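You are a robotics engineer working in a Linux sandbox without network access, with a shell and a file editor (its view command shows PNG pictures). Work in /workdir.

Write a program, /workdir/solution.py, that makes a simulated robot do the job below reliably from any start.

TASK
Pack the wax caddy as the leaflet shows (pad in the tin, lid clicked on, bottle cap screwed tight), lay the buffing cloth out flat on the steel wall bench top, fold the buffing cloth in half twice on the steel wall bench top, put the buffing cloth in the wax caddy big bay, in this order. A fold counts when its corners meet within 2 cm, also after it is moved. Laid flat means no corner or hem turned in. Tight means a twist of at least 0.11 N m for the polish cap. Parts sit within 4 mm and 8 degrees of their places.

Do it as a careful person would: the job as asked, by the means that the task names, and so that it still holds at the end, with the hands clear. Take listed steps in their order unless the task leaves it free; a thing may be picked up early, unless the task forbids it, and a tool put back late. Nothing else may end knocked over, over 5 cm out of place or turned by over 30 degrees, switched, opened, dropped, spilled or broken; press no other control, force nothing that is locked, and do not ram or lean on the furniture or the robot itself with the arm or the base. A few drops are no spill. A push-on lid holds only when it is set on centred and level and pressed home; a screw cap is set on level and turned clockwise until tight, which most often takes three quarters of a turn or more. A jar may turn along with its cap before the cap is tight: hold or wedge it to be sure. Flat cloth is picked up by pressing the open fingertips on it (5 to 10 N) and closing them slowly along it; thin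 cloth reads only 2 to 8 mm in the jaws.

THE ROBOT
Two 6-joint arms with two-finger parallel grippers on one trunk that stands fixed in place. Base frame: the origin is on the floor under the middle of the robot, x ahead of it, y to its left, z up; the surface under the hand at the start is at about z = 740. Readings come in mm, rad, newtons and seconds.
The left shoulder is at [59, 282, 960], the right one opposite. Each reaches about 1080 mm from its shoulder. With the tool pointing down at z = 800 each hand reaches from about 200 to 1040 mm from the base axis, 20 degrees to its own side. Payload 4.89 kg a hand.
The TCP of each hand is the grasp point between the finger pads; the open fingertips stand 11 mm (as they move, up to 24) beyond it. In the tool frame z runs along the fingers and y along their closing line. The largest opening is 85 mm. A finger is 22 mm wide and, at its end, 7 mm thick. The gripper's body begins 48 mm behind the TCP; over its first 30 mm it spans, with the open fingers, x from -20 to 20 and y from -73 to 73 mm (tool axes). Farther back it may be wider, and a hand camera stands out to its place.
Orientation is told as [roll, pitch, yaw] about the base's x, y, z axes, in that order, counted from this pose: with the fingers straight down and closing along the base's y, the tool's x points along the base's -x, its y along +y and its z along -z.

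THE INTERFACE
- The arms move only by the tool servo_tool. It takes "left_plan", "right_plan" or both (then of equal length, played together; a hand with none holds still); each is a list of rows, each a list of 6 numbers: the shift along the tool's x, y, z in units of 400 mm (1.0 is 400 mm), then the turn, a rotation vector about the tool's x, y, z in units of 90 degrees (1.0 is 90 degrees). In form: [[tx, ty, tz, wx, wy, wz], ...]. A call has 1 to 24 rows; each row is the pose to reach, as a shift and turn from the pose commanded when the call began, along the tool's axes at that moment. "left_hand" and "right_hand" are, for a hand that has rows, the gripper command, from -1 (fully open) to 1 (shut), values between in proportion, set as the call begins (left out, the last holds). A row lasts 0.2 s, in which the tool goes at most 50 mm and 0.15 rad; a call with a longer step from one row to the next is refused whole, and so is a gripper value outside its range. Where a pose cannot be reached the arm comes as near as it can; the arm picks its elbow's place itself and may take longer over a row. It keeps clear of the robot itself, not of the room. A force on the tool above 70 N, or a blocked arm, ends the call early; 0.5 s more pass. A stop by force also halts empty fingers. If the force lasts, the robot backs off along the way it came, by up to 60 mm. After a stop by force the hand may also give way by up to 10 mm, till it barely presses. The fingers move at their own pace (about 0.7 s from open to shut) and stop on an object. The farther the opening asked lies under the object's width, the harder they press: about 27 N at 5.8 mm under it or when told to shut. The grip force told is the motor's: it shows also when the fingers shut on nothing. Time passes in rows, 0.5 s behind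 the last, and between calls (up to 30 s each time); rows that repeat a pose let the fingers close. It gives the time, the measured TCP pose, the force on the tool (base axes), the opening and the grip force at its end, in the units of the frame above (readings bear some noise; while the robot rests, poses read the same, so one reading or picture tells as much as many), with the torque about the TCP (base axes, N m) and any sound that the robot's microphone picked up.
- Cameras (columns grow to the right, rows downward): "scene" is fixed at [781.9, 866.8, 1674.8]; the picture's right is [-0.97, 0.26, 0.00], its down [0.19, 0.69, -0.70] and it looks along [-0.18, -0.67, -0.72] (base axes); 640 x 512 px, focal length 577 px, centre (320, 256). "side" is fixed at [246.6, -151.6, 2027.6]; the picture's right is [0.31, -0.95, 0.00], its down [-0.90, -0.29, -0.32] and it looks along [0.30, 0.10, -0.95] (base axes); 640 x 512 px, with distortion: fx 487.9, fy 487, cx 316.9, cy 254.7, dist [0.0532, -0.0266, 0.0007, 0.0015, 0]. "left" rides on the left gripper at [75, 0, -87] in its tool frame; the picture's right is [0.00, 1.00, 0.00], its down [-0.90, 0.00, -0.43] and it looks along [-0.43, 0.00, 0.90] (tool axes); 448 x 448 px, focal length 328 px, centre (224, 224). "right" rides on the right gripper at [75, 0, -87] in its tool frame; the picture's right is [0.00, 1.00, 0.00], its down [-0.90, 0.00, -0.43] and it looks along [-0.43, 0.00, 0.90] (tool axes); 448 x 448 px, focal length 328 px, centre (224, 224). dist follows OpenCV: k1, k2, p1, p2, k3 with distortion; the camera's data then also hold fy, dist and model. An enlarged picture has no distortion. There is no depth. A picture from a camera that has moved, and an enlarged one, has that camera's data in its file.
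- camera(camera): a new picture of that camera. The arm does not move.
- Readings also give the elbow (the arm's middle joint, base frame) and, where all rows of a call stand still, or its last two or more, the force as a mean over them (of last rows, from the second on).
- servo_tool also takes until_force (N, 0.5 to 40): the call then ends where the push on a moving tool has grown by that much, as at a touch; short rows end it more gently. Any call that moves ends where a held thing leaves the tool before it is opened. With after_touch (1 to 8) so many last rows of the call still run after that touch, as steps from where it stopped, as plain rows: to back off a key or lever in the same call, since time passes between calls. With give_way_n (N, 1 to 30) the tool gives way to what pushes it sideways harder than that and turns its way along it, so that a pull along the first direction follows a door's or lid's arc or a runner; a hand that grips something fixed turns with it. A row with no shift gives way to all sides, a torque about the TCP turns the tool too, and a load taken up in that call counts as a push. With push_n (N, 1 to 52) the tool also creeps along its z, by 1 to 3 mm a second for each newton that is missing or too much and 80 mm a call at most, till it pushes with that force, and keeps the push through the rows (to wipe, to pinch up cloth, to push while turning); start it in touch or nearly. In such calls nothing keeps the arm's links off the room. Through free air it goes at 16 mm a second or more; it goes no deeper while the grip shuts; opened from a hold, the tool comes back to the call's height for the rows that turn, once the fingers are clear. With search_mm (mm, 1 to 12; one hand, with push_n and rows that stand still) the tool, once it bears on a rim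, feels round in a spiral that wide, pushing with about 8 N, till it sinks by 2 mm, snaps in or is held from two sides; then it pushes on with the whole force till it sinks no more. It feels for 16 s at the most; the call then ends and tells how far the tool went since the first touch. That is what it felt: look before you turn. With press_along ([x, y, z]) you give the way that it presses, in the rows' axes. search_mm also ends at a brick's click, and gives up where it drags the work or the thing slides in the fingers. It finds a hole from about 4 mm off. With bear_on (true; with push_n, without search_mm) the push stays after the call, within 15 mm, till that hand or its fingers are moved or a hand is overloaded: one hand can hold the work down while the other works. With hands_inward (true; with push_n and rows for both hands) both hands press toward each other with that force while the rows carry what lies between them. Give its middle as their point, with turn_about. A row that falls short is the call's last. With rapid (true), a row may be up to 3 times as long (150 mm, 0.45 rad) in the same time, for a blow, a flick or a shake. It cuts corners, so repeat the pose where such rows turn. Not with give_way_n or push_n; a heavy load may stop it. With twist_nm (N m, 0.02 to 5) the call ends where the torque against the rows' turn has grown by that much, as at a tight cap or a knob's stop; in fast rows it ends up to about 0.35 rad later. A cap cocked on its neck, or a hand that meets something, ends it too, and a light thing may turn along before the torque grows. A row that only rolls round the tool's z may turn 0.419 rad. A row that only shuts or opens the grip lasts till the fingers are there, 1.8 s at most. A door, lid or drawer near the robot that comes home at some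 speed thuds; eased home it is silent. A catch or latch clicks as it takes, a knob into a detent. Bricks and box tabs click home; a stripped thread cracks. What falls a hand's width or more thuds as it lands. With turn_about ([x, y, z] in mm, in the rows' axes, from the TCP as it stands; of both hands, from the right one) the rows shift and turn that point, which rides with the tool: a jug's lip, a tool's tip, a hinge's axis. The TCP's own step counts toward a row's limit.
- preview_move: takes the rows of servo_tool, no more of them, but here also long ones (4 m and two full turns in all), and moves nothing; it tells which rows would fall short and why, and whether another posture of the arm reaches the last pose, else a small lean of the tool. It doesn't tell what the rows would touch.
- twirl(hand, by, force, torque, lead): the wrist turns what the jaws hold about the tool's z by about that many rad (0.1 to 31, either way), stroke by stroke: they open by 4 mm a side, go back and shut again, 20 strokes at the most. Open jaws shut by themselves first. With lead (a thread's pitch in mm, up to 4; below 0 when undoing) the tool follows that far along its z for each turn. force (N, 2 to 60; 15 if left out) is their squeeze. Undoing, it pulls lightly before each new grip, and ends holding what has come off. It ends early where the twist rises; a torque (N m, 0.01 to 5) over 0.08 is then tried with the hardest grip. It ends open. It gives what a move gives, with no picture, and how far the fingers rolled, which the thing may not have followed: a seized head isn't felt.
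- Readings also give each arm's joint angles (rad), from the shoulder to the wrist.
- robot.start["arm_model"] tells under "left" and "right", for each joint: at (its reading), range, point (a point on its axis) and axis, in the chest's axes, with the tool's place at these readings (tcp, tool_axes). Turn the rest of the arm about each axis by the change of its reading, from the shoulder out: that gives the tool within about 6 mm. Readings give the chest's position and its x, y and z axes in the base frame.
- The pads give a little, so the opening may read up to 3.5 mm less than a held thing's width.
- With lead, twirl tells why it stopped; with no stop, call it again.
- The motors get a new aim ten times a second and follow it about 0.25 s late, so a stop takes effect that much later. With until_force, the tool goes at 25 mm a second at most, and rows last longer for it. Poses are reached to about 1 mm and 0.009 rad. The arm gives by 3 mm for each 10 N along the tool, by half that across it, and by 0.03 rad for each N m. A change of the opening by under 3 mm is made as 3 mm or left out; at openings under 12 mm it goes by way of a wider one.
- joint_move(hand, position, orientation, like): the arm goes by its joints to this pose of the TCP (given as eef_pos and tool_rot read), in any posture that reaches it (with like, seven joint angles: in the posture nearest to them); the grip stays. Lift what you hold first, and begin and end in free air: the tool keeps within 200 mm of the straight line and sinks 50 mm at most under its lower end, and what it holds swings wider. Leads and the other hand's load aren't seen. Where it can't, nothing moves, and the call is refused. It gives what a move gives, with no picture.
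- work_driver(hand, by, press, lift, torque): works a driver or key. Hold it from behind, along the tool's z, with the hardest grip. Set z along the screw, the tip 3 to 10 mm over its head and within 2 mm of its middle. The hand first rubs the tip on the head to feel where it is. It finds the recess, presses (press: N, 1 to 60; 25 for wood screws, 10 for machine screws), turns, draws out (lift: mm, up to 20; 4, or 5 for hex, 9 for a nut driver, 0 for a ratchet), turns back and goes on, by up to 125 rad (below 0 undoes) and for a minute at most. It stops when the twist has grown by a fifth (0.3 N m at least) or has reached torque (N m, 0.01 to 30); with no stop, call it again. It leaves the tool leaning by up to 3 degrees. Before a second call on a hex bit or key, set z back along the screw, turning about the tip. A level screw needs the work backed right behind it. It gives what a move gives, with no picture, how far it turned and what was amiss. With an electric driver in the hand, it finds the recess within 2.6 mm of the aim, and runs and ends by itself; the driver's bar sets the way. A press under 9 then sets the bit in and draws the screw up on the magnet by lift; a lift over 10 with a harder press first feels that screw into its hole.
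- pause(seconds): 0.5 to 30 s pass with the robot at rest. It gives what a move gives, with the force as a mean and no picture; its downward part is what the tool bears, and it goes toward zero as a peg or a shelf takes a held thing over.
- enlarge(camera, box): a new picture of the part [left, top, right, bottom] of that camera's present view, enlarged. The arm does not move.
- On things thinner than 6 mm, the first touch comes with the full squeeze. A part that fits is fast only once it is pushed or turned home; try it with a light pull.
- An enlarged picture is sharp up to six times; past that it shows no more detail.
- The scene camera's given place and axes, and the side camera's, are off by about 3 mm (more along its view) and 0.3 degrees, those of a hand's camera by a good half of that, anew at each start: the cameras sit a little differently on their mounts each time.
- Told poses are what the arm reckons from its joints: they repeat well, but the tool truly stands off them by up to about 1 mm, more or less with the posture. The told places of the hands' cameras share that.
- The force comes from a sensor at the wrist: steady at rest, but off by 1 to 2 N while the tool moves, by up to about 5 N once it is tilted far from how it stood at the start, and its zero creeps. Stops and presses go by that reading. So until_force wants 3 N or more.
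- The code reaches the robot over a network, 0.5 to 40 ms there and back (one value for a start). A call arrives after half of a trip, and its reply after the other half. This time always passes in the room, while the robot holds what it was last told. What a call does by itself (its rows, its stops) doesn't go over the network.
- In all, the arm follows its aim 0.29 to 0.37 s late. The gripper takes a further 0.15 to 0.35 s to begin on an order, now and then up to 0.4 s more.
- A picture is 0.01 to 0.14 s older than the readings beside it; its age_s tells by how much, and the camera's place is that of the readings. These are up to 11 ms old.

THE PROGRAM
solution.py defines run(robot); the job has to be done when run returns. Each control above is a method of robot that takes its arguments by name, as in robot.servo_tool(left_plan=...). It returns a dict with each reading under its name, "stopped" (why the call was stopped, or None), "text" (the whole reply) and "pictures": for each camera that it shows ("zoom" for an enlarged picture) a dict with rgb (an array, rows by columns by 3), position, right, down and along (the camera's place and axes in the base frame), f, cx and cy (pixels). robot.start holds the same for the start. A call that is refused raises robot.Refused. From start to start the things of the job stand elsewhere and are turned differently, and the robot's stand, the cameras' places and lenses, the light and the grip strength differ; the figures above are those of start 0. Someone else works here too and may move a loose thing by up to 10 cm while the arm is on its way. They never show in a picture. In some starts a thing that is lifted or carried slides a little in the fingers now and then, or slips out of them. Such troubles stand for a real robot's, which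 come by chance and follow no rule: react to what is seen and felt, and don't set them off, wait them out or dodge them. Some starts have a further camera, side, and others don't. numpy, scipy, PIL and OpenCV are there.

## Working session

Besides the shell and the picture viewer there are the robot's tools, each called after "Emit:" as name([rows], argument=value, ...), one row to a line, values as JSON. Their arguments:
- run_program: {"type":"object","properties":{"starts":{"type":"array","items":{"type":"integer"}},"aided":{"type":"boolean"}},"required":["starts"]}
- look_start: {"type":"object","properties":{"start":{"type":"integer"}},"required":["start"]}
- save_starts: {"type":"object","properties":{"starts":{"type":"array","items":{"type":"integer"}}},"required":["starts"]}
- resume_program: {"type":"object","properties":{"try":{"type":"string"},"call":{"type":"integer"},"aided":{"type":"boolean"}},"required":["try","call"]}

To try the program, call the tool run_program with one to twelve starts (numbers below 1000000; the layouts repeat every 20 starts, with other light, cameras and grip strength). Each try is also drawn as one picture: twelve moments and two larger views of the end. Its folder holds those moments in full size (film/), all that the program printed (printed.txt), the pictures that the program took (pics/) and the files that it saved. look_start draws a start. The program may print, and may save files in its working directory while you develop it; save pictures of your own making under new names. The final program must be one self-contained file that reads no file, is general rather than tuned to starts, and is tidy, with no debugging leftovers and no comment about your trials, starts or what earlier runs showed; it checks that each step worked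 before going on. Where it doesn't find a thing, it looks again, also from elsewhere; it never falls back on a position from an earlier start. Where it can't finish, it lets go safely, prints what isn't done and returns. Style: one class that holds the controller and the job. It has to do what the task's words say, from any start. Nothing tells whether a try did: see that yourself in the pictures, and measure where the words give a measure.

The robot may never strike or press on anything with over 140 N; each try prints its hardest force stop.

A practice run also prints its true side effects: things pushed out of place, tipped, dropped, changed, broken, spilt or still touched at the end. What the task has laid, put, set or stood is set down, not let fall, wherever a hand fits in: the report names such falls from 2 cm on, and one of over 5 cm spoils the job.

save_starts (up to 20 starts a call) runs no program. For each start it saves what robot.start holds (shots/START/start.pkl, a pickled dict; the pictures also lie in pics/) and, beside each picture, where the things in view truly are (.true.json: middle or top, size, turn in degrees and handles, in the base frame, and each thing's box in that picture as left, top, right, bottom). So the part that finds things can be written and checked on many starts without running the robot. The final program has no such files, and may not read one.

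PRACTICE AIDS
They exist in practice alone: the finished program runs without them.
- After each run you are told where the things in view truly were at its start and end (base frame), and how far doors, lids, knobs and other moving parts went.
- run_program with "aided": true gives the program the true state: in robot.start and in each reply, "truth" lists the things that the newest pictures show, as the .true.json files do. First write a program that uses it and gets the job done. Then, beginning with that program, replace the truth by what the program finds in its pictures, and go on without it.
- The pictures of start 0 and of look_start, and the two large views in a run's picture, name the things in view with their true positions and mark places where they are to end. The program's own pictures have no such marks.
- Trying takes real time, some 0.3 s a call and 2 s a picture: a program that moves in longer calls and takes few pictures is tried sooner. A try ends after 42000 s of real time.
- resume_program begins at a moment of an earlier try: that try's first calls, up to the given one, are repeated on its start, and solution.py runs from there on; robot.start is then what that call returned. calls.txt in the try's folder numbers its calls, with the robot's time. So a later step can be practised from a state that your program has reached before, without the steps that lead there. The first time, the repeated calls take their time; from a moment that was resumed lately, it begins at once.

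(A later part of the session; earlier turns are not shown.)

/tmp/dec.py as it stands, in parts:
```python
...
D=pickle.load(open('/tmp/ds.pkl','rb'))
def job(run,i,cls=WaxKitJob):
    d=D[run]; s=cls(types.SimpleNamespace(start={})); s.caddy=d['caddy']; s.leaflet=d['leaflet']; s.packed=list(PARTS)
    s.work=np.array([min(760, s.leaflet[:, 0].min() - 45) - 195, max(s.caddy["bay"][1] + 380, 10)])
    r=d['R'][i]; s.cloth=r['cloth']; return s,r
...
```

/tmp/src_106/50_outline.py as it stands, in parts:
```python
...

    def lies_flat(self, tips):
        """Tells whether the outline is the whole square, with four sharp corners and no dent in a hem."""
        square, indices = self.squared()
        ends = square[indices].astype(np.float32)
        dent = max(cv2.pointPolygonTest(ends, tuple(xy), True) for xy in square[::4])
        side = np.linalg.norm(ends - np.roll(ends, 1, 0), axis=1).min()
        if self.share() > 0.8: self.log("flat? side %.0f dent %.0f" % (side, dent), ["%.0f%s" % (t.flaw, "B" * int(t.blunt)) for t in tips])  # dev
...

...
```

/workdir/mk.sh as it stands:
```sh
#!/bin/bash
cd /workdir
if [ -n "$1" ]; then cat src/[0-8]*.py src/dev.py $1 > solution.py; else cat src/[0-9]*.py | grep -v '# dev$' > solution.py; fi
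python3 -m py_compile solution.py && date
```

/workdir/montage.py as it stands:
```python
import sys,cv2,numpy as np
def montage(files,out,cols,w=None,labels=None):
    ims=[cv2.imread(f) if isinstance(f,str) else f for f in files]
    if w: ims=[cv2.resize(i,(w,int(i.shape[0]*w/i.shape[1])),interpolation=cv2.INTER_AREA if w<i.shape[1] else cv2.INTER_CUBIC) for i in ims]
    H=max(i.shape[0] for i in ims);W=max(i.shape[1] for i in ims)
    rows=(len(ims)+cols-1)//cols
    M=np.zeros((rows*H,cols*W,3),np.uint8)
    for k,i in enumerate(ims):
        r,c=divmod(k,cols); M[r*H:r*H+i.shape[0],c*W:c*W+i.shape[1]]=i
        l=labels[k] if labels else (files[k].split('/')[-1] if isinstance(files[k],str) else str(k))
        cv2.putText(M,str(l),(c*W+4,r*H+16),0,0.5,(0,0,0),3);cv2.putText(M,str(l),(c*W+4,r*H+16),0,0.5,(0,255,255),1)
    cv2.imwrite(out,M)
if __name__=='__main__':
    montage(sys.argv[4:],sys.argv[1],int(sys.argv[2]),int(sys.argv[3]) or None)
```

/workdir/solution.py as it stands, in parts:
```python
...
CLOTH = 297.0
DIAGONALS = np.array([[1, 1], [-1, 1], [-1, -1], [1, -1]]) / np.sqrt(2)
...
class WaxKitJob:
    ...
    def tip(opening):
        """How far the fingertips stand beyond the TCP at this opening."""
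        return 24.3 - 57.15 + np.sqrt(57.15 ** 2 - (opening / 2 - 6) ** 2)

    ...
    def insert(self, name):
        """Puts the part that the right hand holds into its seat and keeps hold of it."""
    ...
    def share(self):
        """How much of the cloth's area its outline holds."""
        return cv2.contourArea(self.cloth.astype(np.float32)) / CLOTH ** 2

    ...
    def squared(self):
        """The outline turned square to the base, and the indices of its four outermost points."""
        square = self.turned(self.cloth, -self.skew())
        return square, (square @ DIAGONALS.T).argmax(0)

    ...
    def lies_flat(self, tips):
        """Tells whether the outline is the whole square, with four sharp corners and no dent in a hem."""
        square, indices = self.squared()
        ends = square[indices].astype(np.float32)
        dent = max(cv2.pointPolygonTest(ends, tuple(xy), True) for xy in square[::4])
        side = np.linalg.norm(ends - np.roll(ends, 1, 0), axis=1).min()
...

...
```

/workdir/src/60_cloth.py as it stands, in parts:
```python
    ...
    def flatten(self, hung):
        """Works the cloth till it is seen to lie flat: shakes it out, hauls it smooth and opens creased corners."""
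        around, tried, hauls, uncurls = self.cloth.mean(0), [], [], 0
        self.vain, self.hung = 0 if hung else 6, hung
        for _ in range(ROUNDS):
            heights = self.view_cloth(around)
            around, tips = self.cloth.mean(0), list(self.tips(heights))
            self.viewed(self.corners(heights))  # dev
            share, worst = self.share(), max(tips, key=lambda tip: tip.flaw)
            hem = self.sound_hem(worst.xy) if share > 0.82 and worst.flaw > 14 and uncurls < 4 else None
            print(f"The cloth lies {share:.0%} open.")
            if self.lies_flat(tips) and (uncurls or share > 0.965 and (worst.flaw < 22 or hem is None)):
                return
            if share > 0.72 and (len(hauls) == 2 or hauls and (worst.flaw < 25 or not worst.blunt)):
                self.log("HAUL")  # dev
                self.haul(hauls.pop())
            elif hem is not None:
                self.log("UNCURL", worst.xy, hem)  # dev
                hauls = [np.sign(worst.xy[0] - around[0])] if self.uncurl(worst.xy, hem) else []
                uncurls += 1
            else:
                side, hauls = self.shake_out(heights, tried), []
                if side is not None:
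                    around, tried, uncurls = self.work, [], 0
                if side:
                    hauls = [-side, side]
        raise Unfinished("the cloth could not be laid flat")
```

```bash
cd /workdir && ./mk.sh && cmp solution.py /tmp/solution_106.py && echo restored && cat > /tmp/sides.py <<'E'
import sys; sys.path.insert(0,'/tmp')
from dec import *
for run in D:
    for i in range(len(D[run]['R'])):
        s,r=job(run,i)
        if not .925<s.share()<.975: continue
        tips=list(s.tips(r['h'])); square,ix=s.squared(); ends=square[ix].astype(np.float32)
        dent=max(cv2.pointPolygonTest(ends,tuple(xy),True) for xy in square[::4]); sides=np.linalg.norm(ends-np.roll(ends,1,0),axis=1)
        if any(t.blunt for t in tips) or dent>=9 or sides.min()<272 or s.lies_flat(tips): continue
        hs=[r['h'][(square@w).max()-square@w<5].mean() for w in DIAGONALS]
        print(run[9:],i,'%.3f'%s.share(),sides.round().astype(int),'opp %.0f'%sides.reshape(2,2).max(0).min(),'size',np.ptp(square,axis=0).round().astype(int),np.round(hs).astype(int))
E
python3 /tmp/sides.py
```

```text
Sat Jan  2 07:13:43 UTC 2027
restored
215 32 0.932 [284 275 283 287] opp 284 size [299 295] [ 0 11  1  1]
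215 36 0.940 [284 275 290 288] opp 288 size [293 295] [ 1 13  3  2]
215 38 0.930 [284 274 285 291] opp 285 size [298 290] [ 0 11  2  0]
215 41 0.929 [286 274 285 291] opp 286 size [296 292] [ 1 10  3  0]
215 45 0.931 [288 275 284 292] opp 288 size [295 295] [ 0 10  1  2]
218 13 0.935 [283 273 295 277] opp 277 size [291 298] [ 5  2  3 -1]
219 3 0.935 [280 293 289 279] opp 289 size [295 304] [ 1 -1  3 10]
219 42 0.931 [276 283 281 282] opp 281 size [304 286] [ 1 10  2 -1]
221 9 0.966 [289 288 292 280] opp 288 size [292 298] [0 4 1 1]
205 6 0.962 [285 293 289 279] opp 289 size [299 297] [1 2 2 1]
208 9 0.968 [276 284 298 297] opp 297 size [301 302] [1 1 1 1]
210 3 0.940 [291 278 285 281] opp 281 size [290 298] [1 0 0 0]
192 9 0.950 [289 277 283 291] opp 289 size [295 297] [1 5 0 1]
192 14 0.926 [283 286 284 274] opp 284 size [291 298] [-2  4  1  0]
195 4 0.956 [292 278 295 285] opp 285 size [297 299] [2 0 3 1]
197 5 0.972 [290 275 290 295] opp 290 size [299 298] [4 4 3 2]
198 3 0.937 [284 279 296 282] opp 282 size [292 302] [0 0 9 1]
198 5 0.950 [285 279 296 288] opp 288 size [298 299] [1 0 7 1]
177 5 0.970 [278 272 295 292] opp 292 size [299 301] [13  0  1  2]
177 6 0.973 [278 275 295 293] opp 293 size [299 301] [14  0  2  3]
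177 7 0.956 [284 273 295 291] opp 291 size [298 300] [10  0  2  1]
186 3 0.945 [289 279 286 287] opp 287 size [294 298] [4 1 5 3]
164 3 0.964 [277 288 287 291] opp 287 size [297 297] [1 8 3 8]
166 5 0.954 [286 276 289 293] opp 289 size [297 295] [0 0 2 2]
168 5 0.935 [290 273 290 280] opp 280 size [291 294] [0 2 1 3]
169 5 0.958 [294 273 293 296] opp 294 size [299 300] [0 0 3 5]
169 6 0.948 [287 276 294 293] opp 293 size [297 298] [2 2 3 4]
226 14 0.955 [291 291 279 287] opp 291 size [298 296] [1 1 4 2]
230 28 0.946 [283 274 284 281] opp 281 size [294 297] [-1  7  2  2]
230 30 0.941 [279 278 286 283] opp 283 size [291 300] [1 7 1 1]
230 32 0.937 [278 276 284 283] opp 283 size [291 300] [1 8 0 0]
230 34 0.934 [280 275 286 279] opp 279 size [291 295] [6 3 1 0]
230 44 0.941 [273 276 289 282] opp 282 size [292 298] [0 7 0 1]
230 45 0.945 [285 273 283 286] opp 285 size [295 299] [-1  6  0  1]
230 47 0.949 [282 279 287 286] opp 286 size [293 300] [0 8 0 1]
230 49 0.948 [282 276 288 288] opp 288 size [295 298] [0 7 1 1]
230 61 0.932 [278 278 286 283] opp 283 size [293 297] [ 1  9  2 -1]
230 62 0.952 [289 280 281 287] opp 287 size [297 296] [4 9 1 1]
230 64 0.951 [287 279 287 287] opp 287 size [296 295] [2 8 1 1]
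230 66 0.947 [288 277 287 287] opp 287 size [294 297] [3 8 0 1]
230 67 0.953 [292 279 282 287] opp 287 size [293 298] [3 7 1 1]
230 69 0.947 [289 277 287 287] opp 287 size [294 297] [3 8 1 1]
230 71 0.955 [288 278 287 286] opp 286 size [294 298] [-1  8  1  0]
230 72 0.962 [291 279 284 287] opp 287 size [296 296] [1 7 1 1]
230 73 0.953 [287 278 288 287] opp 287 size [293 298] [0 7 1 0]
230 75 0.944 [288 273 286 287] opp 287 size [293 295] [-1  9  1  2]
235 5 0.952 [274 290 286 288] opp 286 size [295 293] [ 0 -1  1  7]
235 6 0.939 [285 290 285 272] opp 285 size [293 292] [1 0 2 4]
```

```bash
cd /workdir && python3 - <<'E'
def sub(f,a,b):
    t=open(f).read(); assert t.count(a)==1,(f,a,t.count(a)); open(f,'w').write(t.replace(a,b))
sub('src/50_outline.py','''    def lies_flat(self, tips):
        """Tells whether the outline is the whole square, with four sharp corners and no dent in a hem."""''','''    def lies_flat(self, tips, slack):
        """Tells whether the outline spans the whole square, with four sharp corners and no dent in a hem.

        slack: how much (mm) a side may lose to wrinkles and to a tip that stands up."""''')
sub('src/50_outline.py','''        return not any(tip.blunt for tip in tips) and self.share() > 0.95 and side > CLOTH - 17 and dent < 9''',
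'''        return (not any(tip.blunt for tip in tips) and dent < 9 and np.ptp(square, axis=0).min() > CLOTH - 10
                and side > CLOTH - slack and self.share() > 1 - slack / 350)''')
sub('src/60_cloth.py','around, tried, hauls, uncurls = self.cloth.mean(0), [], [], 0','around, tried, hauls, uncurls, allowed = self.cloth.mean(0), [], [], 0, 4')
sub('src/60_cloth.py','''worst.flaw > 14 and uncurls < 4 else None
''','''worst.flaw > 14 and uncurls < allowed else None
            slack = 24 if uncurls >= 4 and len(hauls) < 2 else 17
''')
sub('src/60_cloth.py','if self.lies_flat(tips) and (uncurls','if self.lies_flat(tips, slack) and (uncurls')
sub('src/60_cloth.py','around, tried, uncurls = self.work, [], 0','around, tried, allowed = self.work, [], uncurls + 4')
E
./mk.sh; awk 'length>120' solution.py; diff /tmp/solution_106.py solution.py; python3 mock2.py 2>&1 | tail -2; python3 mock5.py 2>&1 | tail -2
cat > /tmp/chk.py <<'E'
import sys,runpy; sys.path.insert(0,'/tmp')
from dec import *
Old=runpy.run_path('/tmp/solution_106.py')['WaxKitJob']; n=0; lost=[]; loose=[]
for run in D:
    for i in range(len(D[run]['R'])):
        s,r=job(run,i)
        if s.share()<.9: continue
        o,_=job(run,i,Old); t=list(s.tips(r['h'])); a=o.lies_flat(t); n+=a
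        if a and not s.lies_flat(t,17): lost.append((run[9:],i,round(s.share(),3),np.ptp(s.squared()[0],axis=0).round()))
        if run.endswith('230') and s.lies_flat(t,24): loose.append(i)
print('accepted before',n,'no longer',lost); print('230 with slack 24:',loose)
E
python3 /tmp/chk.py; grep -n -i "start [0-9]\|trial run\|debug\|# dev\|open(" solution.py
```

```text
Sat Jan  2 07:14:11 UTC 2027
998,999c998,1001
<     def lies_flat(self, tips):
<         """Tells whether the outline is the whole square, with four sharp corners and no dent in a hem."""
---
>     def lies_flat(self, tips, slack):
>         """Tells whether the outline spans the whole square, with four sharp corners and no dent in a hem.
> 
>         slack: how much (mm) a side may lose to wrinkles and to a tip that stands up."""
1004c1006,1007
<         return not any(tip.blunt for tip in tips) and self.share() > 0.95 and side > CLOTH - 17 and dent < 9
---
>         return (not any(tip.blunt for tip in tips) and dent < 9 and np.ptp(square, axis=0).min() > CLOTH - 10
>                 and side > CLOTH - slack and self.share() > 1 - slack / 350)
1359c1362
<         around, tried, hauls, uncurls = self.cloth.mean(0), [], [], 0
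---
>         around, tried, hauls, uncurls, allowed = self.cloth.mean(0), [], [], 0, 4
1365c1368,1369
<             hem = self.sound_hem(worst.xy) if share > 0.82 and worst.flaw > 14 and uncurls < 4 else None
---
>             hem = self.sound_hem(worst.xy) if share > 0.82 and worst.flaw > 14 and uncurls < allowed else None
>             slack = 24 if uncurls >= 4 and len(hauls) < 2 else 17
1367c1371
<             if self.lies_flat(tips) and (uncurls or share > 0.965 and (worst.flaw < 22 or hem is None)):
---
>             if self.lies_flat(tips, slack) and (uncurls or share > 0.965 and (worst.flaw < 22 or hem is None)):
1377c1381
<                     around, tried, uncurls = self.work, [], 0
---
>                     around, tried, allowed = self.work, [], uncurls + 4
The job is done.
mock ok 291 calls 471 s
The job is done.
mock ok 376 calls 607 s
accepted before 78 no longer [('219', 53, 0.951, array([296., 297.])), ('178', 8, 0.951, array([294., 297.]))]
230 with slack 24: [28, 30, 32, 34, 44, 45, 47, 49, 61, 62, 64, 66, 67, 69, 71, 72, 73]
```

```bash
cd /workdir && cp solution.py /tmp/solution_108.py && rm -rf /tmp/src_108 && cp -r src /tmp/src_108
```

```text
(no output)
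```

Emit:
run_program(starts=[236,237,238,239,240,241,242,243,244,245,246,247])

```text
start 236: the program ran to its end; ended at 567 s after 360 calls; force stops 0; side effects: none; picture: runs/108_start236/film.png
truly, at the start (base frame, mm): paste wax tin middle [390.0, 90.0, 759.0], turned -141.0 degrees; polish bottle middle [397.0, 353.0, 784.0], turned -170.0 degrees; detail brush middle [406.0, 175.0, 778.0], turned -149.0 degrees; applicator pad middle [581.0, 107.0, 748.0], turned -98.0 degrees; wax tin lid middle [497.0, 33.0, 752.0], turned 34.0 degrees; polish cap middle [483.0, 145.0, 748.0], turned -101.0 degrees; buffing cloth middle [722.0, 420.0, 756.0], its own corners [[801.0, 490.0, 741.0], [815.0, 385.0, 758.0], [606.0, 362.0, 741.0], [727.0, 507.0, 741.0]], 31% lying open; steel wall bench top top [580.0, 5.0, 740.0], turned -90.0 degrees; wax caddy big bay top [591.0, -330.0, 744.0], turned -90.0 degrees; leaflet middle [805.0, 26.0, 873.0], turned -92.0 degrees; wax caddy middle [630.0, -330.0, 755.0], turned -90.0 degrees
truly, at the end (base frame, mm): paste wax tin middle [739.0, -264.0, 763.0], turned -2.0 degrees; polish bottle middle [739.0, -340.0, 788.0], turned 176.0 degrees; detail brush middle [738.0, -406.0, 782.0], turned -148.0 degrees; applicator pad middle [739.0, -265.0, 786.0], turned 40.0 degrees; wax tin lid middle [739.0, -264.0, 786.0], turned 170.0 degrees; polish cap middle [739.0, -340.0, 831.0], turned -74.0 degrees; buffing cloth middle [586.0, -324.0, 751.0], its own corners [[512.0, -251.0, 745.0], [519.0, -260.0, 752.0], [522.0, -247.0, 751.0], [512.0, -253.0, 750.0]], 24% lying open; steel wall bench top top [580.0, 5.0, 740.0], turned -90.0 degrees; wax caddy big bay top [589.0, -331.0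, 744.0], turned -90.0 degrees; wax caddy middle [628.0, -331.0, 755.0], turned -90.0 degrees; wing nut middle [510.0, 820.0, 750.0], turned -90.0 degrees
The tin is packed.
The pad is packed.
The lid is packed.
The bottle is packed.
The cap is packed.
The brush is packed.
The cloth lies 30% open.
The cloth was shaken out by one corner.
The cloth lies 45% open.
The cloth was laid down from two holds 196 mm apart.
The cloth lies 68% open.
The cloth was laid down from two holds 205 mm apart.
The cloth lies 94% open.
The cloth lies 97% open.
On the bench, the folded cloth measures 153 by 154 mm, and its corners lie 14 mm apart.
In the bay, the folded cloth measures 157 by 156 mm, and its corners lie 14 mm apart.
The job is done.

start 237: the program ran to its end; ended at 768 s after 515 calls; force stops 0; side effects: none; picture: runs/108_start237/film.png
truly, at the start (base frame, mm): paste wax tin middle [315.0, 226.0, 759.0], turned -13.0 degrees; polish bottle middle [381.0, 89.0, 784.0], turned -30.0 degrees; detail brush middle [553.0, -55.0, 778.0], turned 151.0 degrees; applicator pad middle [484.0, 33.0, 748.0], turned 39.0 degrees; wax tin lid middle [482.0, 159.0, 752.0], turned 117.0 degrees; polish cap middle [477.0, 271.0, 748.0], turned -117.0 degrees; buffing cloth middle [750.0, 304.0, 754.0], its own corners [[784.0, 355.0, 741.0], [851.0, 304.0, 755.0], [657.0, 223.0, 741.0], [699.0, 378.0, 741.0]], 31% lying open; steel wall bench top top [580.0, -45.0, 740.0], turned -90.0 degrees; wax caddy big bay top [591.0, -380.0, 744.0], turned -90.0 degrees; wax caddy middle [630.0, -380.0, 755.0], turned -90.0 degrees; leaflet middle [859.0, 15.0, 873.0], turned -95.0 degrees
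truly, at the end (base frame, mm): paste wax tin middle [737.0, -317.0, 763.0], turned 140.0 degrees; polish bottle middle [739.0, -395.0, 788.0], turned -72.0 degrees; detail brush middle [737.0, -460.0, 782.0], turned 150.0 degrees; applicator pad middle [736.0, -319.0, 786.0], turned -153.0 degrees; wax tin lid middle [737.0, -317.0, 786.0], turned -108.0 degrees; polish cap middle [739.0, -395.0, 831.0], turned -53.0 degrees; buffing cloth middle [585.0, -380.0, 751.0], its own corners [[514.0, -309.0, 745.0], [513.0, -322.0, 751.0], [516.0, -307.0, 748.0], [514.0, -309.0, 747.0]], 24% lying open; steel wall bench top top [580.0, -45.0, 740.0], turned -90.0 degrees; wax caddy big bay top [589.0, -383.0, 744.0], turned -90.0 degrees; wing nut middle [510.0, 770.0, 750.0], turned -90.0 degrees; wax caddy middle [628.0, -384.0, 755.0], turned -90.0 degrees; air cleaner lid middle [590.0, 800.0, 746.0], turned -90.0 degrees
The tin is packed.
The pad is packed.
The lid is packed.
The bottle is packed.
The cap is packed.
The brush is packed.
The cloth lies 31% open.
The cloth was shaken out by one corner.
The cloth lies 42% open.
The cloth lies 41% open.
The cloth was laid down from two holds 194 mm apart.
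The cloth lies 58% open.
The cloth lies 57% open.
The cloth lies 60% open.
The cloth was laid down from two holds 205 mm apart.
The cloth lies 86% open.
The cloth lies 93% open.
The cloth lies 95% open.
The cloth lies 98% open.
The cloth lies 101% open.
On the bench, the folded cloth measures 151 by 152 mm, and its corners lie 11 mm apart.
In the bay, the folded cloth measures 151 by 153 mm, and its corners lie 15 mm apart.
The job is done.

start 238: the program ran to its end; ended at 841 s after 556 calls; force stops 0; side effects: none; picture: runs/108_start238/film.png
truly, at the start (base frame, mm): paste wax tin middle [320.0, 237.0, 759.0], turned 85.0 degrees; polish bottle middle [487.0, 449.0, 784.0], turned -90.0 degrees; detail brush middle [359.0, 311.0, 778.0], turned 103.0 degrees; applicator pad middle [695.0, 40.0, 748.0], turned -94.0 degrees; wax tin lid middle [352.0, -2.0, 752.0], turned -88.0 degrees; polish cap middle [461.0, -25.0, 748.0], turned 28.0 degrees; buffing cloth middle [647.0, 357.0, 755.0], its own corners [[679.0, 415.0, 741.0], [747.0, 368.0, 759.0], [571.0, 273.0, 741.0], [628.0, 433.0, 748.0]], 31% lying open; steel wall bench top top [580.0, 5.0, 740.0], turned -90.0 degrees; wax caddy big bay top [591.0, -330.0, 744.0], turned -90.0 degrees; wax caddy middle [630.0, -330.0, 755.0], turned -90.0 degrees
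truly, at the end (base frame, mm): paste wax tin middle [738.0, -268.0, 763.0], turned -130.0 degrees; polish bottle middle [736.0, -345.0, 788.0], turned -130.0 degrees; detail brush middle [734.0, -410.0, 782.0], turned 102.0 degrees; applicator pad middle [738.0, -270.0, 786.0], turned 47.0 degrees; wax tin lid middle [738.0, -268.0, 786.0], turned 49.0 degrees; polish cap middle [736.0, -345.0, 831.0], turned 47.0 degrees; buffing cloth middle [583.0, -333.0, 749.0], its own corners [[513.0, -258.0, 746.0], [512.0, -261.0, 745.0], [513.0, -268.0, 749.0], [515.0, -261.0, 748.0]], 25% lying open; steel wall bench top top [580.0, 5.0, 740.0], turned -90.0 degrees; wax caddy big bay top [587.0, -330.0, 744.0], turned -92.0 degrees; wax caddy middle [626.0, -331.0, 755.0], turned -92.0 degrees; wing nut middle [510.0, 820.0, 750.0], turned -90.0 degrees
The tin is packed.
The pad is packed.
The lid is packed.
The bottle is packed.
The cap is packed.
The brush is packed.
The cloth lies 31% open.
The cloth was shaken out by one corner.
The cloth lies 38% open.
The cloth was shaken out by one corner.
The cloth lies 36% open.
The cloth lies 35% open.
The cloth lies 34% open.
The cloth was laid down from two holds 255 mm apart.
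The cloth lies 49% open.
The cloth was laid down from two holds 202 mm apart.
The cloth lies 84% open.
The cloth lies 96% open.
The cloth lies 96% open.
The cloth was laid down from two holds 206 mm apart.
The cloth lies 83% open.
The cloth lies 92% open.
The cloth lies 94% open.
The cloth lies 95% open.
The cloth lies 99% open.
On the bench, the folded cloth measures 153 by 154 mm, and its corners lie 14 mm apart.
In the bay, the folded cloth measures 150 by 152 mm, and its corners lie 9 mm apart.
The job is done.

start 239: the program ran to its end; ended at 914 s after 576 calls; force stops 0; side effects: none; picture: runs/108_start239/film.png
truly, at the start (base frame, mm): paste wax tin middle [517.0, 154.0, 759.0], turned 170.0 degrees; polish bottle middle [335.0, 163.0, 784.0], turned 176.0 degrees; detail brush middle [423.0, 234.0, 778.0], turned 117.0 degrees; applicator pad middle [672.0, 44.0, 748.0], turned -36.0 degrees; wax tin lid middle [581.0, -56.0, 752.0], turned 124.0 degrees; polish cap middle [535.0, 450.0, 748.0], turned -15.0 degrees; buffing cloth middle [708.0, 355.0, 755.0], its own corners [[755.0, 401.0, 741.0], [800.0, 330.0, 763.0], [601.0, 277.0, 741.0], [707.0, 441.0, 741.0]], 31% lying open; steel wall bench top top [580.0, -45.0, 740.0], turned -90.0 degrees; wax caddy big bay top [591.0, -380.0, 744.0], turned -90.0 degrees; wax caddy middle [630.0, -380.0, 755.0], turned -90.0 degrees; leaflet middle [838.0, 11.0, 873.0], turned -95.0 degrees
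truly, at the end (base frame, mm): paste wax tin middle [744.0, -310.0, 763.0], turned -46.0 degrees; polish bottle middle [746.0, -388.0, 788.0], turned 177.0 degrees; detail brush middle [746.0, -453.0, 782.0], turned 117.0 degrees; applicator pad middle [743.0, -309.0, 786.0], turned 64.0 degrees; wax tin lid middle [744.0, -310.0, 786.0], turned -100.0 degrees; polish cap middle [746.0, -388.0, 831.0], turned 43.0 degrees; buffing cloth middle [602.0, -366.0, 749.0], its own corners [[544.0, -283.0, 747.0], [544.0, -283.0, 745.0], [547.0, -291.0, 754.0], [548.0, -282.0, 755.0]], 26% lying open; steel wall bench top top [580.0, -45.0, 740.0], turned -90.0 degrees; wax caddy big bay top [596.0, -378.0, 744.0], turned -90.0 degrees; wing nut middle [510.0, 770.0, 750.0], turned -90.0 degrees; wax caddy middle [635.0, -378.0, 755.0], turned -90.0 degrees; air cleaner lid middle [590.0, 800.0, 746.0], turned -90.0 degrees
The tin is packed.
The pad is packed.
The lid is packed.
The bottle is packed.
The cap is packed.
The brush is packed.
The cloth lies 30% open.
The cloth was shaken out by one corner.
The cloth lies 46% open.
The cloth lies 44% open.
The cloth was laid down from two holds 248 mm apart.
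The cloth lies 56% open.
The cloth was laid down from two holds 204 mm apart.
The cloth lies 89% open.
The cloth lies 98% open.
On the bench, the folded cloth measures 153 by 153 mm, and its corners lie 9 mm apart.
In the bay, the folded cloth measures 158 by 157 mm, and its corners lie 19 mm apart.
The folds did not come out right.
The cloth lies 55% open.
The cloth was laid down from two holds 199 mm apart.
The cloth lies 74% open.
The cloth lies 85% open.
The cloth lies 91% open.
The cloth lies 96% open.
On the bench, the folded cloth measures 154 by 153 mm, and its corners lie 6 mm apart.
In the bay, the folded cloth measures 153 by 155 mm, and its corners lie 11 mm apart.
The job is done.

start 240: the program ran to its end; ended at 609 s after 390 calls; force stops 0; side effects: none; picture: runs/108_start240/film.png
truly, at the start (base frame, mm): paste wax tin middle [597.0, 390.0, 759.0], turned 129.0 degrees; polish bottle middle [530.0, 265.0, 784.0], turned 117.0 degrees; detail brush middle [672.0, 163.0, 778.0], turned -102.0 degrees; applicator pad middle [622.0, -25.0, 748.0], turned 128.0 degrees; wax tin lid middle [555.0, 167.0, 752.0], turned 110.0 degrees; polish cap middle [729.0, 4.0, 748.0], turned -41.0 degrees; buffing cloth middle [817.0, 313.0, 755.0], its own corners [[843.0, 354.0, 741.0], [905.0, 299.0, 758.0], [734.0, 218.0, 742.0], [780.0, 389.0, 741.0]], 30% lying open; steel wall bench top top [680.0, -45.0, 740.0], turned -90.0 degrees; wax caddy big bay top [691.0, -380.0, 744.0], turned -90.0 degrees; wax caddy middle [730.0, -380.0, 755.0], turned -90.0 degrees; leaflet middle [936.0, -19.0, 873.0], turned -93.0 degrees
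truly, at the end (base frame, mm): paste wax tin middle [840.0, -316.0, 763.0], turned -85.0 degrees; polish bottle middle [839.0, -392.0, 788.0], turned 73.0 degrees; detail brush middle [838.0, -457.0, 782.0], turned -101.0 degrees; applicator pad middle [840.0, -318.0, 786.0], turned -82.0 degrees; wax tin lid middle [840.0, -316.0, 786.0], turned -171.0 degrees; polish cap middle [839.0, -392.0, 831.0], turned -31.0 degrees; buffing cloth middle [686.0, -382.0, 749.0], its own corners [[616.0, -309.0, 746.0], [617.0, -310.0, 745.0], [617.0, -316.0, 758.0], [623.0, -308.0, 749.0]], 25% lying open; steel wall bench top top [680.0, -45.0, 740.0], turned -90.0 degrees; wax caddy big bay top [690.0, -382.0, 744.0], turned -90.0 degrees
The tin is packed.
The pad is packed.
The lid is packed.
The bottle is packed.
The cap is packed.
The brush is packed.
The cloth lies 31% open.
The cloth was shaken out by one corner.
The cloth lies 48% open.
The cloth was laid down from two holds 345 mm apart.
The cloth lies 38% open.
The cloth was laid down from two holds 204 mm apart.
The cloth lies 83% open.
The cloth lies 100% open.
On the bench, the folded cloth measures 152 by 155 mm, and its corners lie 7 mm apart.
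In the bay, the folded cloth measures 156 by 156 mm, and its corners lie 7 mm apart.
The job is done.

start 241: the program ran to its end; ended at 1074 s after 684 calls; force stops 0; side effects: none; picture: runs/108_start241/film.png
truly, at the start (base frame, mm): paste wax tin middle [470.0, 152.0, 759.0], turned 173.0 degrees; polish bottle middle [583.0, 319.0, 784.0], turned 53.0 degrees; detail brush middle [505.0, 300.0, 778.0], turned 169.0 degrees; applicator pad middle [590.0, 191.0, 748.0], turned -29.0 degrees; wax tin lid middle [423.0, 361.0, 752.0], turned -121.0 degrees; polish cap middle [430.0, 280.0, 748.0], turned -138.0 degrees; buffing cloth middle [786.0, 321.0, 756.0], its own corners [[857.0, 378.0, 741.0], [867.0, 270.0, 757.0], [672.0, 303.0, 741.0], [789.0, 418.0, 741.0]], 31% lying open; steel wall bench top top [630.0, -45.0, 740.0], turned -90.0 degrees; wax caddy big bay top [641.0, -380.0, 744.0], turned -90.0 degrees; wax caddy middle [680.0, -380.0, 755.0], turned -90.0 degrees
truly, at the end (base frame, mm): paste wax tin middle [787.0, -312.0, 763.0], turned -41.0 degrees; polish bottle middle [790.0, -389.0, 788.0], turned 35.0 degrees; detail brush middle [788.0, -454.0, 782.0], turned 168.0 degrees; applicator pad middle [787.0, -314.0, 786.0], turned 107.0 degrees; wax tin lid middle [787.0, -312.0, 786.0], turned 15.0 degrees; polish cap middle [790.0, -389.0, 831.0], turned 67.0 degrees; buffing cloth middle [640.0, -371.0, 750.0], its own corners [[576.0, -297.0, 748.0], [572.0, -298.0, 747.0], [571.0, -296.0, 745.0], [573.0, -306.0, 754.0]], 24% lying open; steel wall bench top top [630.0, -45.0, 740.0], turned -90.0 degrees; wax caddy big bay top [639.0, -380.0, 744.0], turned -90.0 degrees; wing nut middle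 [560.0, 770.0, 750.0], turned -90.0 degrees; wax caddy middle [678.0, -380.0, 755.0], turned -90.0 degrees; tall head nut middle [560.0, 830.0, 754.0], turned -90.0 degrees
The tin is packed.
The pad is packed.
The lid is packed.
The bottle is packed.
The cap is packed.
The brush is packed.
The cloth lies 30% open.
The cloth was shaken out by one corner.
The cloth lies 48% open.
The cloth was laid down from two holds 351 mm apart.
The cloth lies 47% open.
The cloth lies 41% open.
The cloth was laid down from two holds 219 mm apart.
The cloth lies 58% open.
The cloth was shaken out by one corner.
The cloth lies 39% open.
The cloth was laid down from two holds 213 mm apart.
The cloth lies 35% open.
The cloth lies 34% open.
The cloth was laid down from two holds 272 mm apart.
The cloth lies 57% open.
The cloth was laid down from two holds 206 mm apart.
The cloth lies 80% open.
The cloth lies 96% open.
The cloth lies 94% open.
The cloth lies 97% open.
On the bench, the folded cloth measures 151 by 154 mm, and its corners lie 10 mm apart.
In the bay, the folded cloth measures 151 by 152 mm, and its corners lie 9 mm apart.
The job is done.

start 242: the program ran to its end; ended at 1133 s after 777 calls; force stops 0; side effects: none; picture: runs/108_start242/film.png
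truly, at the start (base frame, mm): paste wax tin middle [665.0, 128.0, 759.0], turned -11.0 degrees; polish bottle middle [497.0, 400.0, 784.0], turned 56.0 degrees; detail brush middle [474.0, 272.0, 778.0], turned 120.0 degrees; applicator pad middle [567.0, -28.0, 748.0], turned 129.0 degrees; wax tin lid middle [533.0, 161.0, 752.0], turned -38.0 degrees; polish cap middle [607.0, 279.0, 748.0], turned -63.0 degrees; buffing cloth middle [801.0, 382.0, 755.0], its own corners [[849.0, 439.0, 741.0], [905.0, 378.0, 760.0], [717.0, 321.0, 742.0], [752.0, 449.0, 741.0]], 30% lying open; steel wall bench top top [680.0, 5.0, 740.0], turned -90.0 degrees; wax caddy big bay top [691.0, -330.0, 744.0], turned -90.0 degrees; wax caddy middle [730.0, -330.0, 755.0], turned -90.0 degrees
truly, at the end (base frame, mm): paste wax tin middle [842.0, -259.0, 763.0], turned 124.0 degrees; polish bottle middle [842.0, -340.0, 788.0], turned 37.0 degrees; detail brush middle [841.0, -404.0, 782.0], turned 121.0 degrees; applicator pad middle [842.0, -258.0, 786.0], turned -100.0 degrees; wax tin lid middle [842.0, -259.0, 786.0], turned 99.0 degrees; polish cap middle [842.0, -340.0, 831.0], turned -27.0 degrees; buffing cloth middle [691.0, -326.0, 749.0], its own corners [[623.0, -253.0, 746.0], [621.0, -254.0, 745.0], [623.0, -260.0, 752.0], [625.0, -253.0, 748.0]], 25% lying open; steel wall bench top top [680.0, 5.0, 740.0], turned -90.0 degrees; wax caddy big bay top [692.0, -329.0, 744.0], turned -90.0 degrees
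The tin is packed.
The pad is packed.
The lid is packed.
The bottle is packed.
The cap is packed.
The brush is packed.
The cloth lies 29% open.
The cloth was shaken out by one corner.
The cloth lies 47% open.
The cloth lies 47% open.
The cloth was laid down from two holds 268 mm apart.
The cloth lies 53% open.
The cloth was laid down from two holds 204 mm apart.
The cloth lies 80% open.
The cloth lies 89% open.
The cloth lies 87% open.
The cloth lies 89% open.
The cloth was laid down from two holds 175 mm apart.
The cloth lies 80% open.
The cloth was laid down from two holds 204 mm apart.
The cloth lies 75% open.
The cloth lies 89% open.
The cloth lies 91% open.
The cloth lies 91% open.
The cloth lies 94% open.
The cloth was laid down from two holds 189 mm apart.
The cloth lies 93% open.
The cloth lies 96% open.
The cloth lies 95% open.
The cloth was laid down from two holds 190 mm apart.
The cloth lies 82% open.
The cloth lies 96% open.
The cloth lies 97% open.
The cloth was laid down from two holds 189 mm apart.
The cloth lies 92% open.
The cloth lies 97% open.
On the bench, the folded cloth measures 152 by 154 mm, and its corners lie 12 mm apart.
In the bay, the folded cloth measures 150 by 152 mm, and its corners lie 6 mm apart.
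The job is done.

start 243: the program ran to its end; ended at 760 s after 490 calls; force stops 0; side effects: none; picture: runs/108_start243/film.png
truly, at the start (base frame, mm): paste wax tin middle [344.0, -13.0, 759.0], turned -151.0 degrees; polish bottle middle [374.0, 242.0, 784.0], turned -1.0 degrees; detail brush middle [645.0, 124.0, 778.0], turned -98.0 degrees; applicator pad middle [719.0, 142.0, 748.0], turned -101.0 degrees; wax tin lid middle [513.0, -6.0, 752.0], turned -98.0 degrees; polish cap middle [614.0, 341.0, 748.0], turned 8.0 degrees; buffing cloth middle [750.0, 306.0, 755.0], its own corners [[789.0, 347.0, 741.0], [849.0, 297.0, 753.0], [647.0, 235.0, 741.0], [713.0, 392.0, 741.0]], 32% lying open; steel wall bench top top [630.0, -45.0, 740.0], turned -90.0 degrees; wax caddy big bay top [641.0, -380.0, 744.0], turned -90.0 degrees; wax caddy middle [680.0, -380.0, 755.0], turned -90.0 degrees; leaflet middle [908.0, 39.0, 873.0], turned -86.0 degrees
truly, at the end (base frame, mm): paste wax tin middle [790.0, -317.0, 763.0], turned -9.0 degrees; polish bottle middle [788.0, -392.0, 788.0], turned -44.0 degrees; detail brush middle [788.0, -458.0, 782.0], turned -98.0 degrees; applicator pad middle [789.0, -318.0, 786.0], turned 36.0 degrees; wax tin lid middle [790.0, -317.0, 786.0], turned 37.0 degrees; polish cap middle [788.0, -392.0, 831.0], turned 25.0 degrees; buffing cloth middle [638.0, -374.0, 749.0], its own corners [[575.0, -297.0, 749.0], [572.0, -300.0, 745.0], [572.0, -303.0, 751.0], [576.0, -297.0, 751.0]], 26% lying open; steel wall bench top top [630.0, -45.0, 740.0], turned -90.0 degrees; wax caddy big bay top [640.0, -380.0, 744.0], turned -91.0 degrees; wing nut middle [560.0, 770.0, 750.0], turned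 -90.0 degrees; wax caddy middle [679.0, -381.0, 755.0], turned -91.0 degrees; tall head nut middle [560.0, 830.0, 754.0], turned -90.0 degrees
The tin is packed.
The pad is packed.
The lid is packed.
The bottle is packed.
The cap is packed.
The brush is packed.
The cloth lies 31% open.
The cloth was shaken out by one corner.
The cloth lies 46% open.
The cloth lies 44% open.
The cloth was laid down from two holds 210 mm apart.
The cloth lies 58% open.
The cloth was laid down from two holds 283 mm apart.
The cloth lies 76% open.
The cloth was laid down from two holds 206 mm apart.
The cloth lies 84% open.
The cloth lies 89% open.
The cloth lies 93% open.
The cloth lies 94% open.
The cloth lies 99% open.
On the bench, the folded cloth measures 154 by 155 mm, and its corners lie 9 mm apart.
In the bay, the folded cloth measures 153 by 155 mm, and its corners lie 9 mm apart.
The job is done.

start 244: the program ran to its end; ended at 599 s after 406 calls; force stops 0; side effects: none; picture: runs/108_start244/film.png
truly, at the start (base frame, mm): paste wax tin middle [478.0, 35.0, 759.0], turned 59.0 degrees; polish bottle middle [514.0, 334.0, 784.0], turned -104.0 degrees; detail brush middle [409.0, 270.0, 778.0], turned 115.0 degrees; applicator pad middle [410.0, 118.0, 748.0], turned 113.0 degrees; wax tin lid middle [658.0, 84.0, 752.0], turned -117.0 degrees; polish cap middle [560.0, 126.0, 748.0], turned -124.0 degrees; buffing cloth middle [687.0, 382.0, 754.0], its own corners [[722.0, 429.0, 741.0], [790.0, 377.0, 753.0], [604.0, 307.0, 741.0], [634.0, 451.0, 741.0]], 33% lying open; steel wall bench top top [580.0, 5.0, 740.0], turned -90.0 degrees; wax caddy big bay top [591.0, -330.0, 744.0], turned -90.0 degrees; wax caddy middle [630.0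, -330.0, 755.0], turned -90.0 degrees; leaflet middle [857.0, 51.0, 873.0], turned -92.0 degrees
truly, at the end (base frame, mm): paste wax tin middle [741.0, -260.0, 763.0], turned -165.0 degrees; polish bottle middle [742.0, -339.0, 788.0], turned -143.0 degrees; detail brush middle [739.0, -405.0, 782.0], turned 115.0 degrees; applicator pad middle [740.0, -259.0, 786.0], turned -111.0 degrees; wax tin lid middle [741.0, -260.0, 786.0], turned 15.0 degrees; polish cap middle [742.0, -339.0, 831.0], turned -105.0 degrees; buffing cloth middle [588.0, -322.0, 749.0], its own corners [[517.0, -250.0, 745.0], [514.0, -263.0, 751.0], [516.0, -250.0, 749.0], [518.0, -251.0, 748.0]], 25% lying open; steel wall bench top top [580.0, 5.0, 740.0], turned -90.0 degrees; wax caddy big bay top [591.0, -330.0, 744.0], turned -90.0 degrees; wax caddy middle [630.0, -330.0, 755.0], turned -90.0 degrees; wing nut middle [510.0, 820.0, 750.0], turned -90.0 degrees
The tin is packed.
The pad is packed.
The lid is packed.
The bottle is packed.
The cap is packed.
The brush is packed.
The cloth lies 32% open.
The cloth was shaken out by one corner.
The cloth lies 49% open.
The cloth lies 47% open.
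The cloth was laid down from two holds 240 mm apart.
The cloth lies 57% open.
The cloth was laid down from two holds 205 mm apart.
The cloth lies 87% open.
The cloth lies 99% open.
On the bench, the folded cloth measures 151 by 156 mm, and its corners lie 7 mm apart.
In the bay, the folded cloth measures 153 by 153 mm, and its corners lie 14 mm apart.
The job is done.

start 245: the program ran to its end; ended at 848 s after 534 calls; force stops 0; side effects: none; picture: runs/108_start245/film.png
truly, at the start (base frame, mm): paste wax tin middle [663.0, 386.0, 759.0], turned -168.0 degrees; polish bottle middle [537.0, 373.0, 784.0], turned -19.0 degrees; detail brush middle [593.0, 313.0, 778.0], turned -116.0 degrees; applicator pad middle [796.0, -22.0, 748.0], turned -65.0 degrees; wax tin lid middle [595.0, 28.0, 752.0], turned -163.0 degrees; polish cap middle [459.0, 127.0, 748.0], turned 60.0 degrees; buffing cloth middle [824.0, 311.0, 757.0], its own corners [[868.0, 378.0, 741.0], [912.0, 295.0, 753.0], [723.0, 238.0, 742.0], [807.0, 396.0, 741.0]], 31% lying open; steel wall bench top top [680.0, -45.0, 740.0], turned -90.0 degrees; wax caddy big bay top [691.0, -380.0, 744.0], turned -90.0 degrees; wax caddy middle [730.0, -380.0, 755.0], turned -90.0 degrees; leaflet middle [953.0, 13.0, 873.0], turned -92.0 degrees
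truly, at the end (base frame, mm): paste wax tin middle [839.0, -310.0, 763.0], turned -33.0 degrees; polish bottle middle [839.0, -390.0, 788.0], turned -33.0 degrees; detail brush middle [839.0, -456.0, 782.0], turned -116.0 degrees; applicator pad middle [838.0, -308.0, 786.0], turned 71.0 degrees; wax tin lid middle [839.0, -310.0, 786.0], turned -28.0 degrees; polish cap middle [839.0, -390.0, 831.0], turned 102.0 degrees; buffing cloth middle [689.0, -373.0, 749.0], its own corners [[617.0, -312.0, 751.0], [618.0, -300.0, 745.0], [621.0, -300.0, 748.0], [622.0, -298.0, 750.0]], 25% lying open; steel wall bench top top [680.0, -45.0, 740.0], turned -90.0 degrees; wax caddy big bay top [691.0, -380.0, 744.0], turned -90.0 degrees; wing nut middle [610.0, 770.0, 750.0], turned -90.0 degrees
The tin is packed.
The pad is packed.
The lid is packed.
The bottle is packed.
The cap is packed.
The brush is packed.
The cloth lies 31% open.
The cloth was shaken out by one corner.
The cloth lies 44% open.
The cloth lies 42% open.
The cloth was laid down from two holds 231 mm apart.
The cloth lies 43% open.
The cloth lies 42% open.
The cloth was laid down from two holds 295 mm apart.
The cloth lies 39% open.
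The cloth was shaken out by one corner.
The cloth lies 42% open.
The cloth was laid down from two holds 148 mm apart.
The cloth lies 68% open.
The cloth lies 69% open.
The cloth was laid down from two holds 201 mm apart.
The cloth lies 94% open.
The cloth lies 99% open.
On the bench, the folded cloth measures 153 by 154 mm, and its corners lie 13 mm apart.
In the bay, the folded cloth measures 152 by 156 mm, and its corners lie 14 mm apart.
The job is done.

start 246: the program ran to its end; ended at 629 s after 405 calls; force stops 0; side effects: none; picture: runs/108_start246/film.png
truly, at the start (base frame, mm): paste wax tin middle [650.0, -6.0, 759.0], turned -145.0 degrees; polish bottle middle [304.0, 206.0, 784.0], turned -78.0 degrees; detail brush middle [589.0, 395.0, 778.0], turned 1.0 degrees; applicator pad middle [488.0, 105.0, 748.0], turned -40.0 degrees; wax tin lid middle [442.0, 279.0, 752.0], turned -15.0 degrees; polish cap middle [374.0, 361.0, 748.0], turned -137.0 degrees; buffing cloth middle [724.0, 301.0, 754.0], its own corners [[763.0, 344.0, 741.0], [825.0, 285.0, 763.0], [630.0, 220.0, 742.0], [684.0, 373.0, 741.0]], 31% lying open; steel wall bench top top [580.0, -45.0, 740.0], turned -90.0 degrees; wax caddy big bay top [591.0, -380.0, 744.0], turned -90.0 degrees; leaflet middle [871.0, -34.0, 873.0], turned -91.0 degrees; wax caddy middle [630.0, -380.0, 755.0], turned -90.0 degrees
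truly, at the end (base frame, mm): paste wax tin middle [743.0, -310.0, 763.0], turned -10.0 degrees; polish bottle middle [743.0, -389.0, 788.0], turned -98.0 degrees; detail brush middle [743.0, -455.0, 782.0], turned 9.0 degrees; applicator pad middle [742.0, -309.0, 786.0], turned 96.0 degrees; wax tin lid middle [743.0, -310.0, 786.0], turned 122.0 degrees; polish cap middle [743.0, -389.0, 831.0], turned -100.0 degrees; buffing cloth middle [592.0, -372.0, 750.0], its own corners [[524.0, -296.0, 747.0], [525.0, -300.0, 745.0], [522.0, -307.0, 749.0], [525.0, -296.0, 748.0]], 25% lying open; steel wall bench top top [580.0, -45.0, 740.0], turned -90.0 degrees; wax caddy big bay top [593.0, -380.0, 744.0], turned -90.0 degrees; wing nut middle [510.0, 770.0, 750.0], turned -90.0 degrees; wax caddy middle [632.0, -380.0, 755.0], turned -90.0 degrees
The tin is packed.
The pad is packed.
The lid is packed.
The bottle is packed.
The cap is packed.
The brush is packed.
The cloth lies 31% open.
The cloth was shaken out by one corner.
The cloth lies 49% open.
The cloth was laid down from two holds 204 mm apart.
The cloth lies 42% open.
The cloth lies 41% open.
The cloth was laid down from two holds 180 mm apart.
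The cloth lies 64% open.
The cloth was laid down from two holds 205 mm apart.
The cloth lies 100% open.
On the bench, the folded cloth measures 156 by 158 mm, and its corners lie 12 mm apart.
In the bay, the folded cloth measures 154 by 156 mm, and its corners lie 12 mm apart.
The job is done.

start 247: the program ran to its end; ended at 1059 s after 677 calls; force stops 0; side effects: none; picture: runs/108_start247/film.png
truly, at the start (base frame, mm): paste wax tin middle [640.0, -124.0, 759.0], turned -176.0 degrees; polish bottle middle [434.0, 161.0, 784.0], turned 38.0 degrees; detail brush middle [603.0, 236.0, 778.0], turned -127.0 degrees; applicator pad middle [781.0, 42.0, 748.0], turned -166.0 degrees; wax tin lid middle [576.0, 116.0, 752.0], turned 156.0 degrees; polish cap middle [687.0, 273.0, 748.0], turned 59.0 degrees; buffing cloth middle [803.0, 330.0, 756.0], its own corners [[896.0, 383.0, 741.0], [886.0, 275.0, 755.0], [696.0, 309.0, 742.0], [802.0, 412.0, 741.0]], 31% lying open; steel wall bench top top [730.0, -95.0, 740.0], turned -90.0 degrees; wax caddy big bay top [741.0, -430.0, 744.0], turned -90.0 degrees; wax caddy middle [780.0, -430.0, 755.0], turned -90.0 degrees
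truly, at the end (base frame, mm): paste wax tin middle [883.0, -367.0, 763.0], turned -24.0 degrees; polish bottle middle [883.0, -445.0, 788.0], turned 4.0 degrees; detail brush middle [882.0, -510.0, 782.0], turned -126.0 degrees; applicator pad middle [882.0, -369.0, 786.0], turned -19.0 degrees; wax tin lid middle [883.0, -367.0, 786.0], turned -99.0 degrees; polish cap middle [883.0, -445.0, 831.0], turned 137.0 degrees; buffing cloth middle [727.0, -428.0, 750.0], its own corners [[656.0, -363.0, 753.0], [657.0, -355.0, 745.0], [657.0, -354.0, 747.0], [658.0, -355.0, 749.0]], 25% lying open; steel wall bench top top [730.0, -95.0, 740.0], turned -90.0 degrees; wax caddy big bay top [734.0, -433.0, 744.0], turned -91.0 degrees
The tin is packed.
The pad is packed.
The lid is packed.
The bottle is packed.
The cap is packed.
The brush is packed.
The cloth lies 33% open.
The cloth lies 33% open.
The cloth was shaken out by one corner.
The cloth lies 50% open.
The cloth was laid down from two holds 213 mm apart.
The cloth lies 84% open.
The cloth lies 98% open.
On the bench, the folded cloth measures 154 by 163 mm, and its corners lie 17 mm apart.
The folds did not come out right.
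The cloth lies 42% open.
The cloth lies 39% open.
The cloth was laid down from two holds 248 mm apart.
The cloth lies 49% open.
The cloth was laid down from two holds 231 mm apart.
The cloth lies 56% open.
The cloth was laid down from two holds 266 mm apart.
The cloth lies 57% open.
The cloth was laid down from two holds 206 mm apart.
The cloth lies 87% open.
The cloth lies 99% open.
On the bench, the folded cloth measures 151 by 157 mm, and its corners lie 11 mm apart.
In the bay, the folded cloth measures 152 by 152 mm, and its corners lie 9 mm apart.
The job is done.
```

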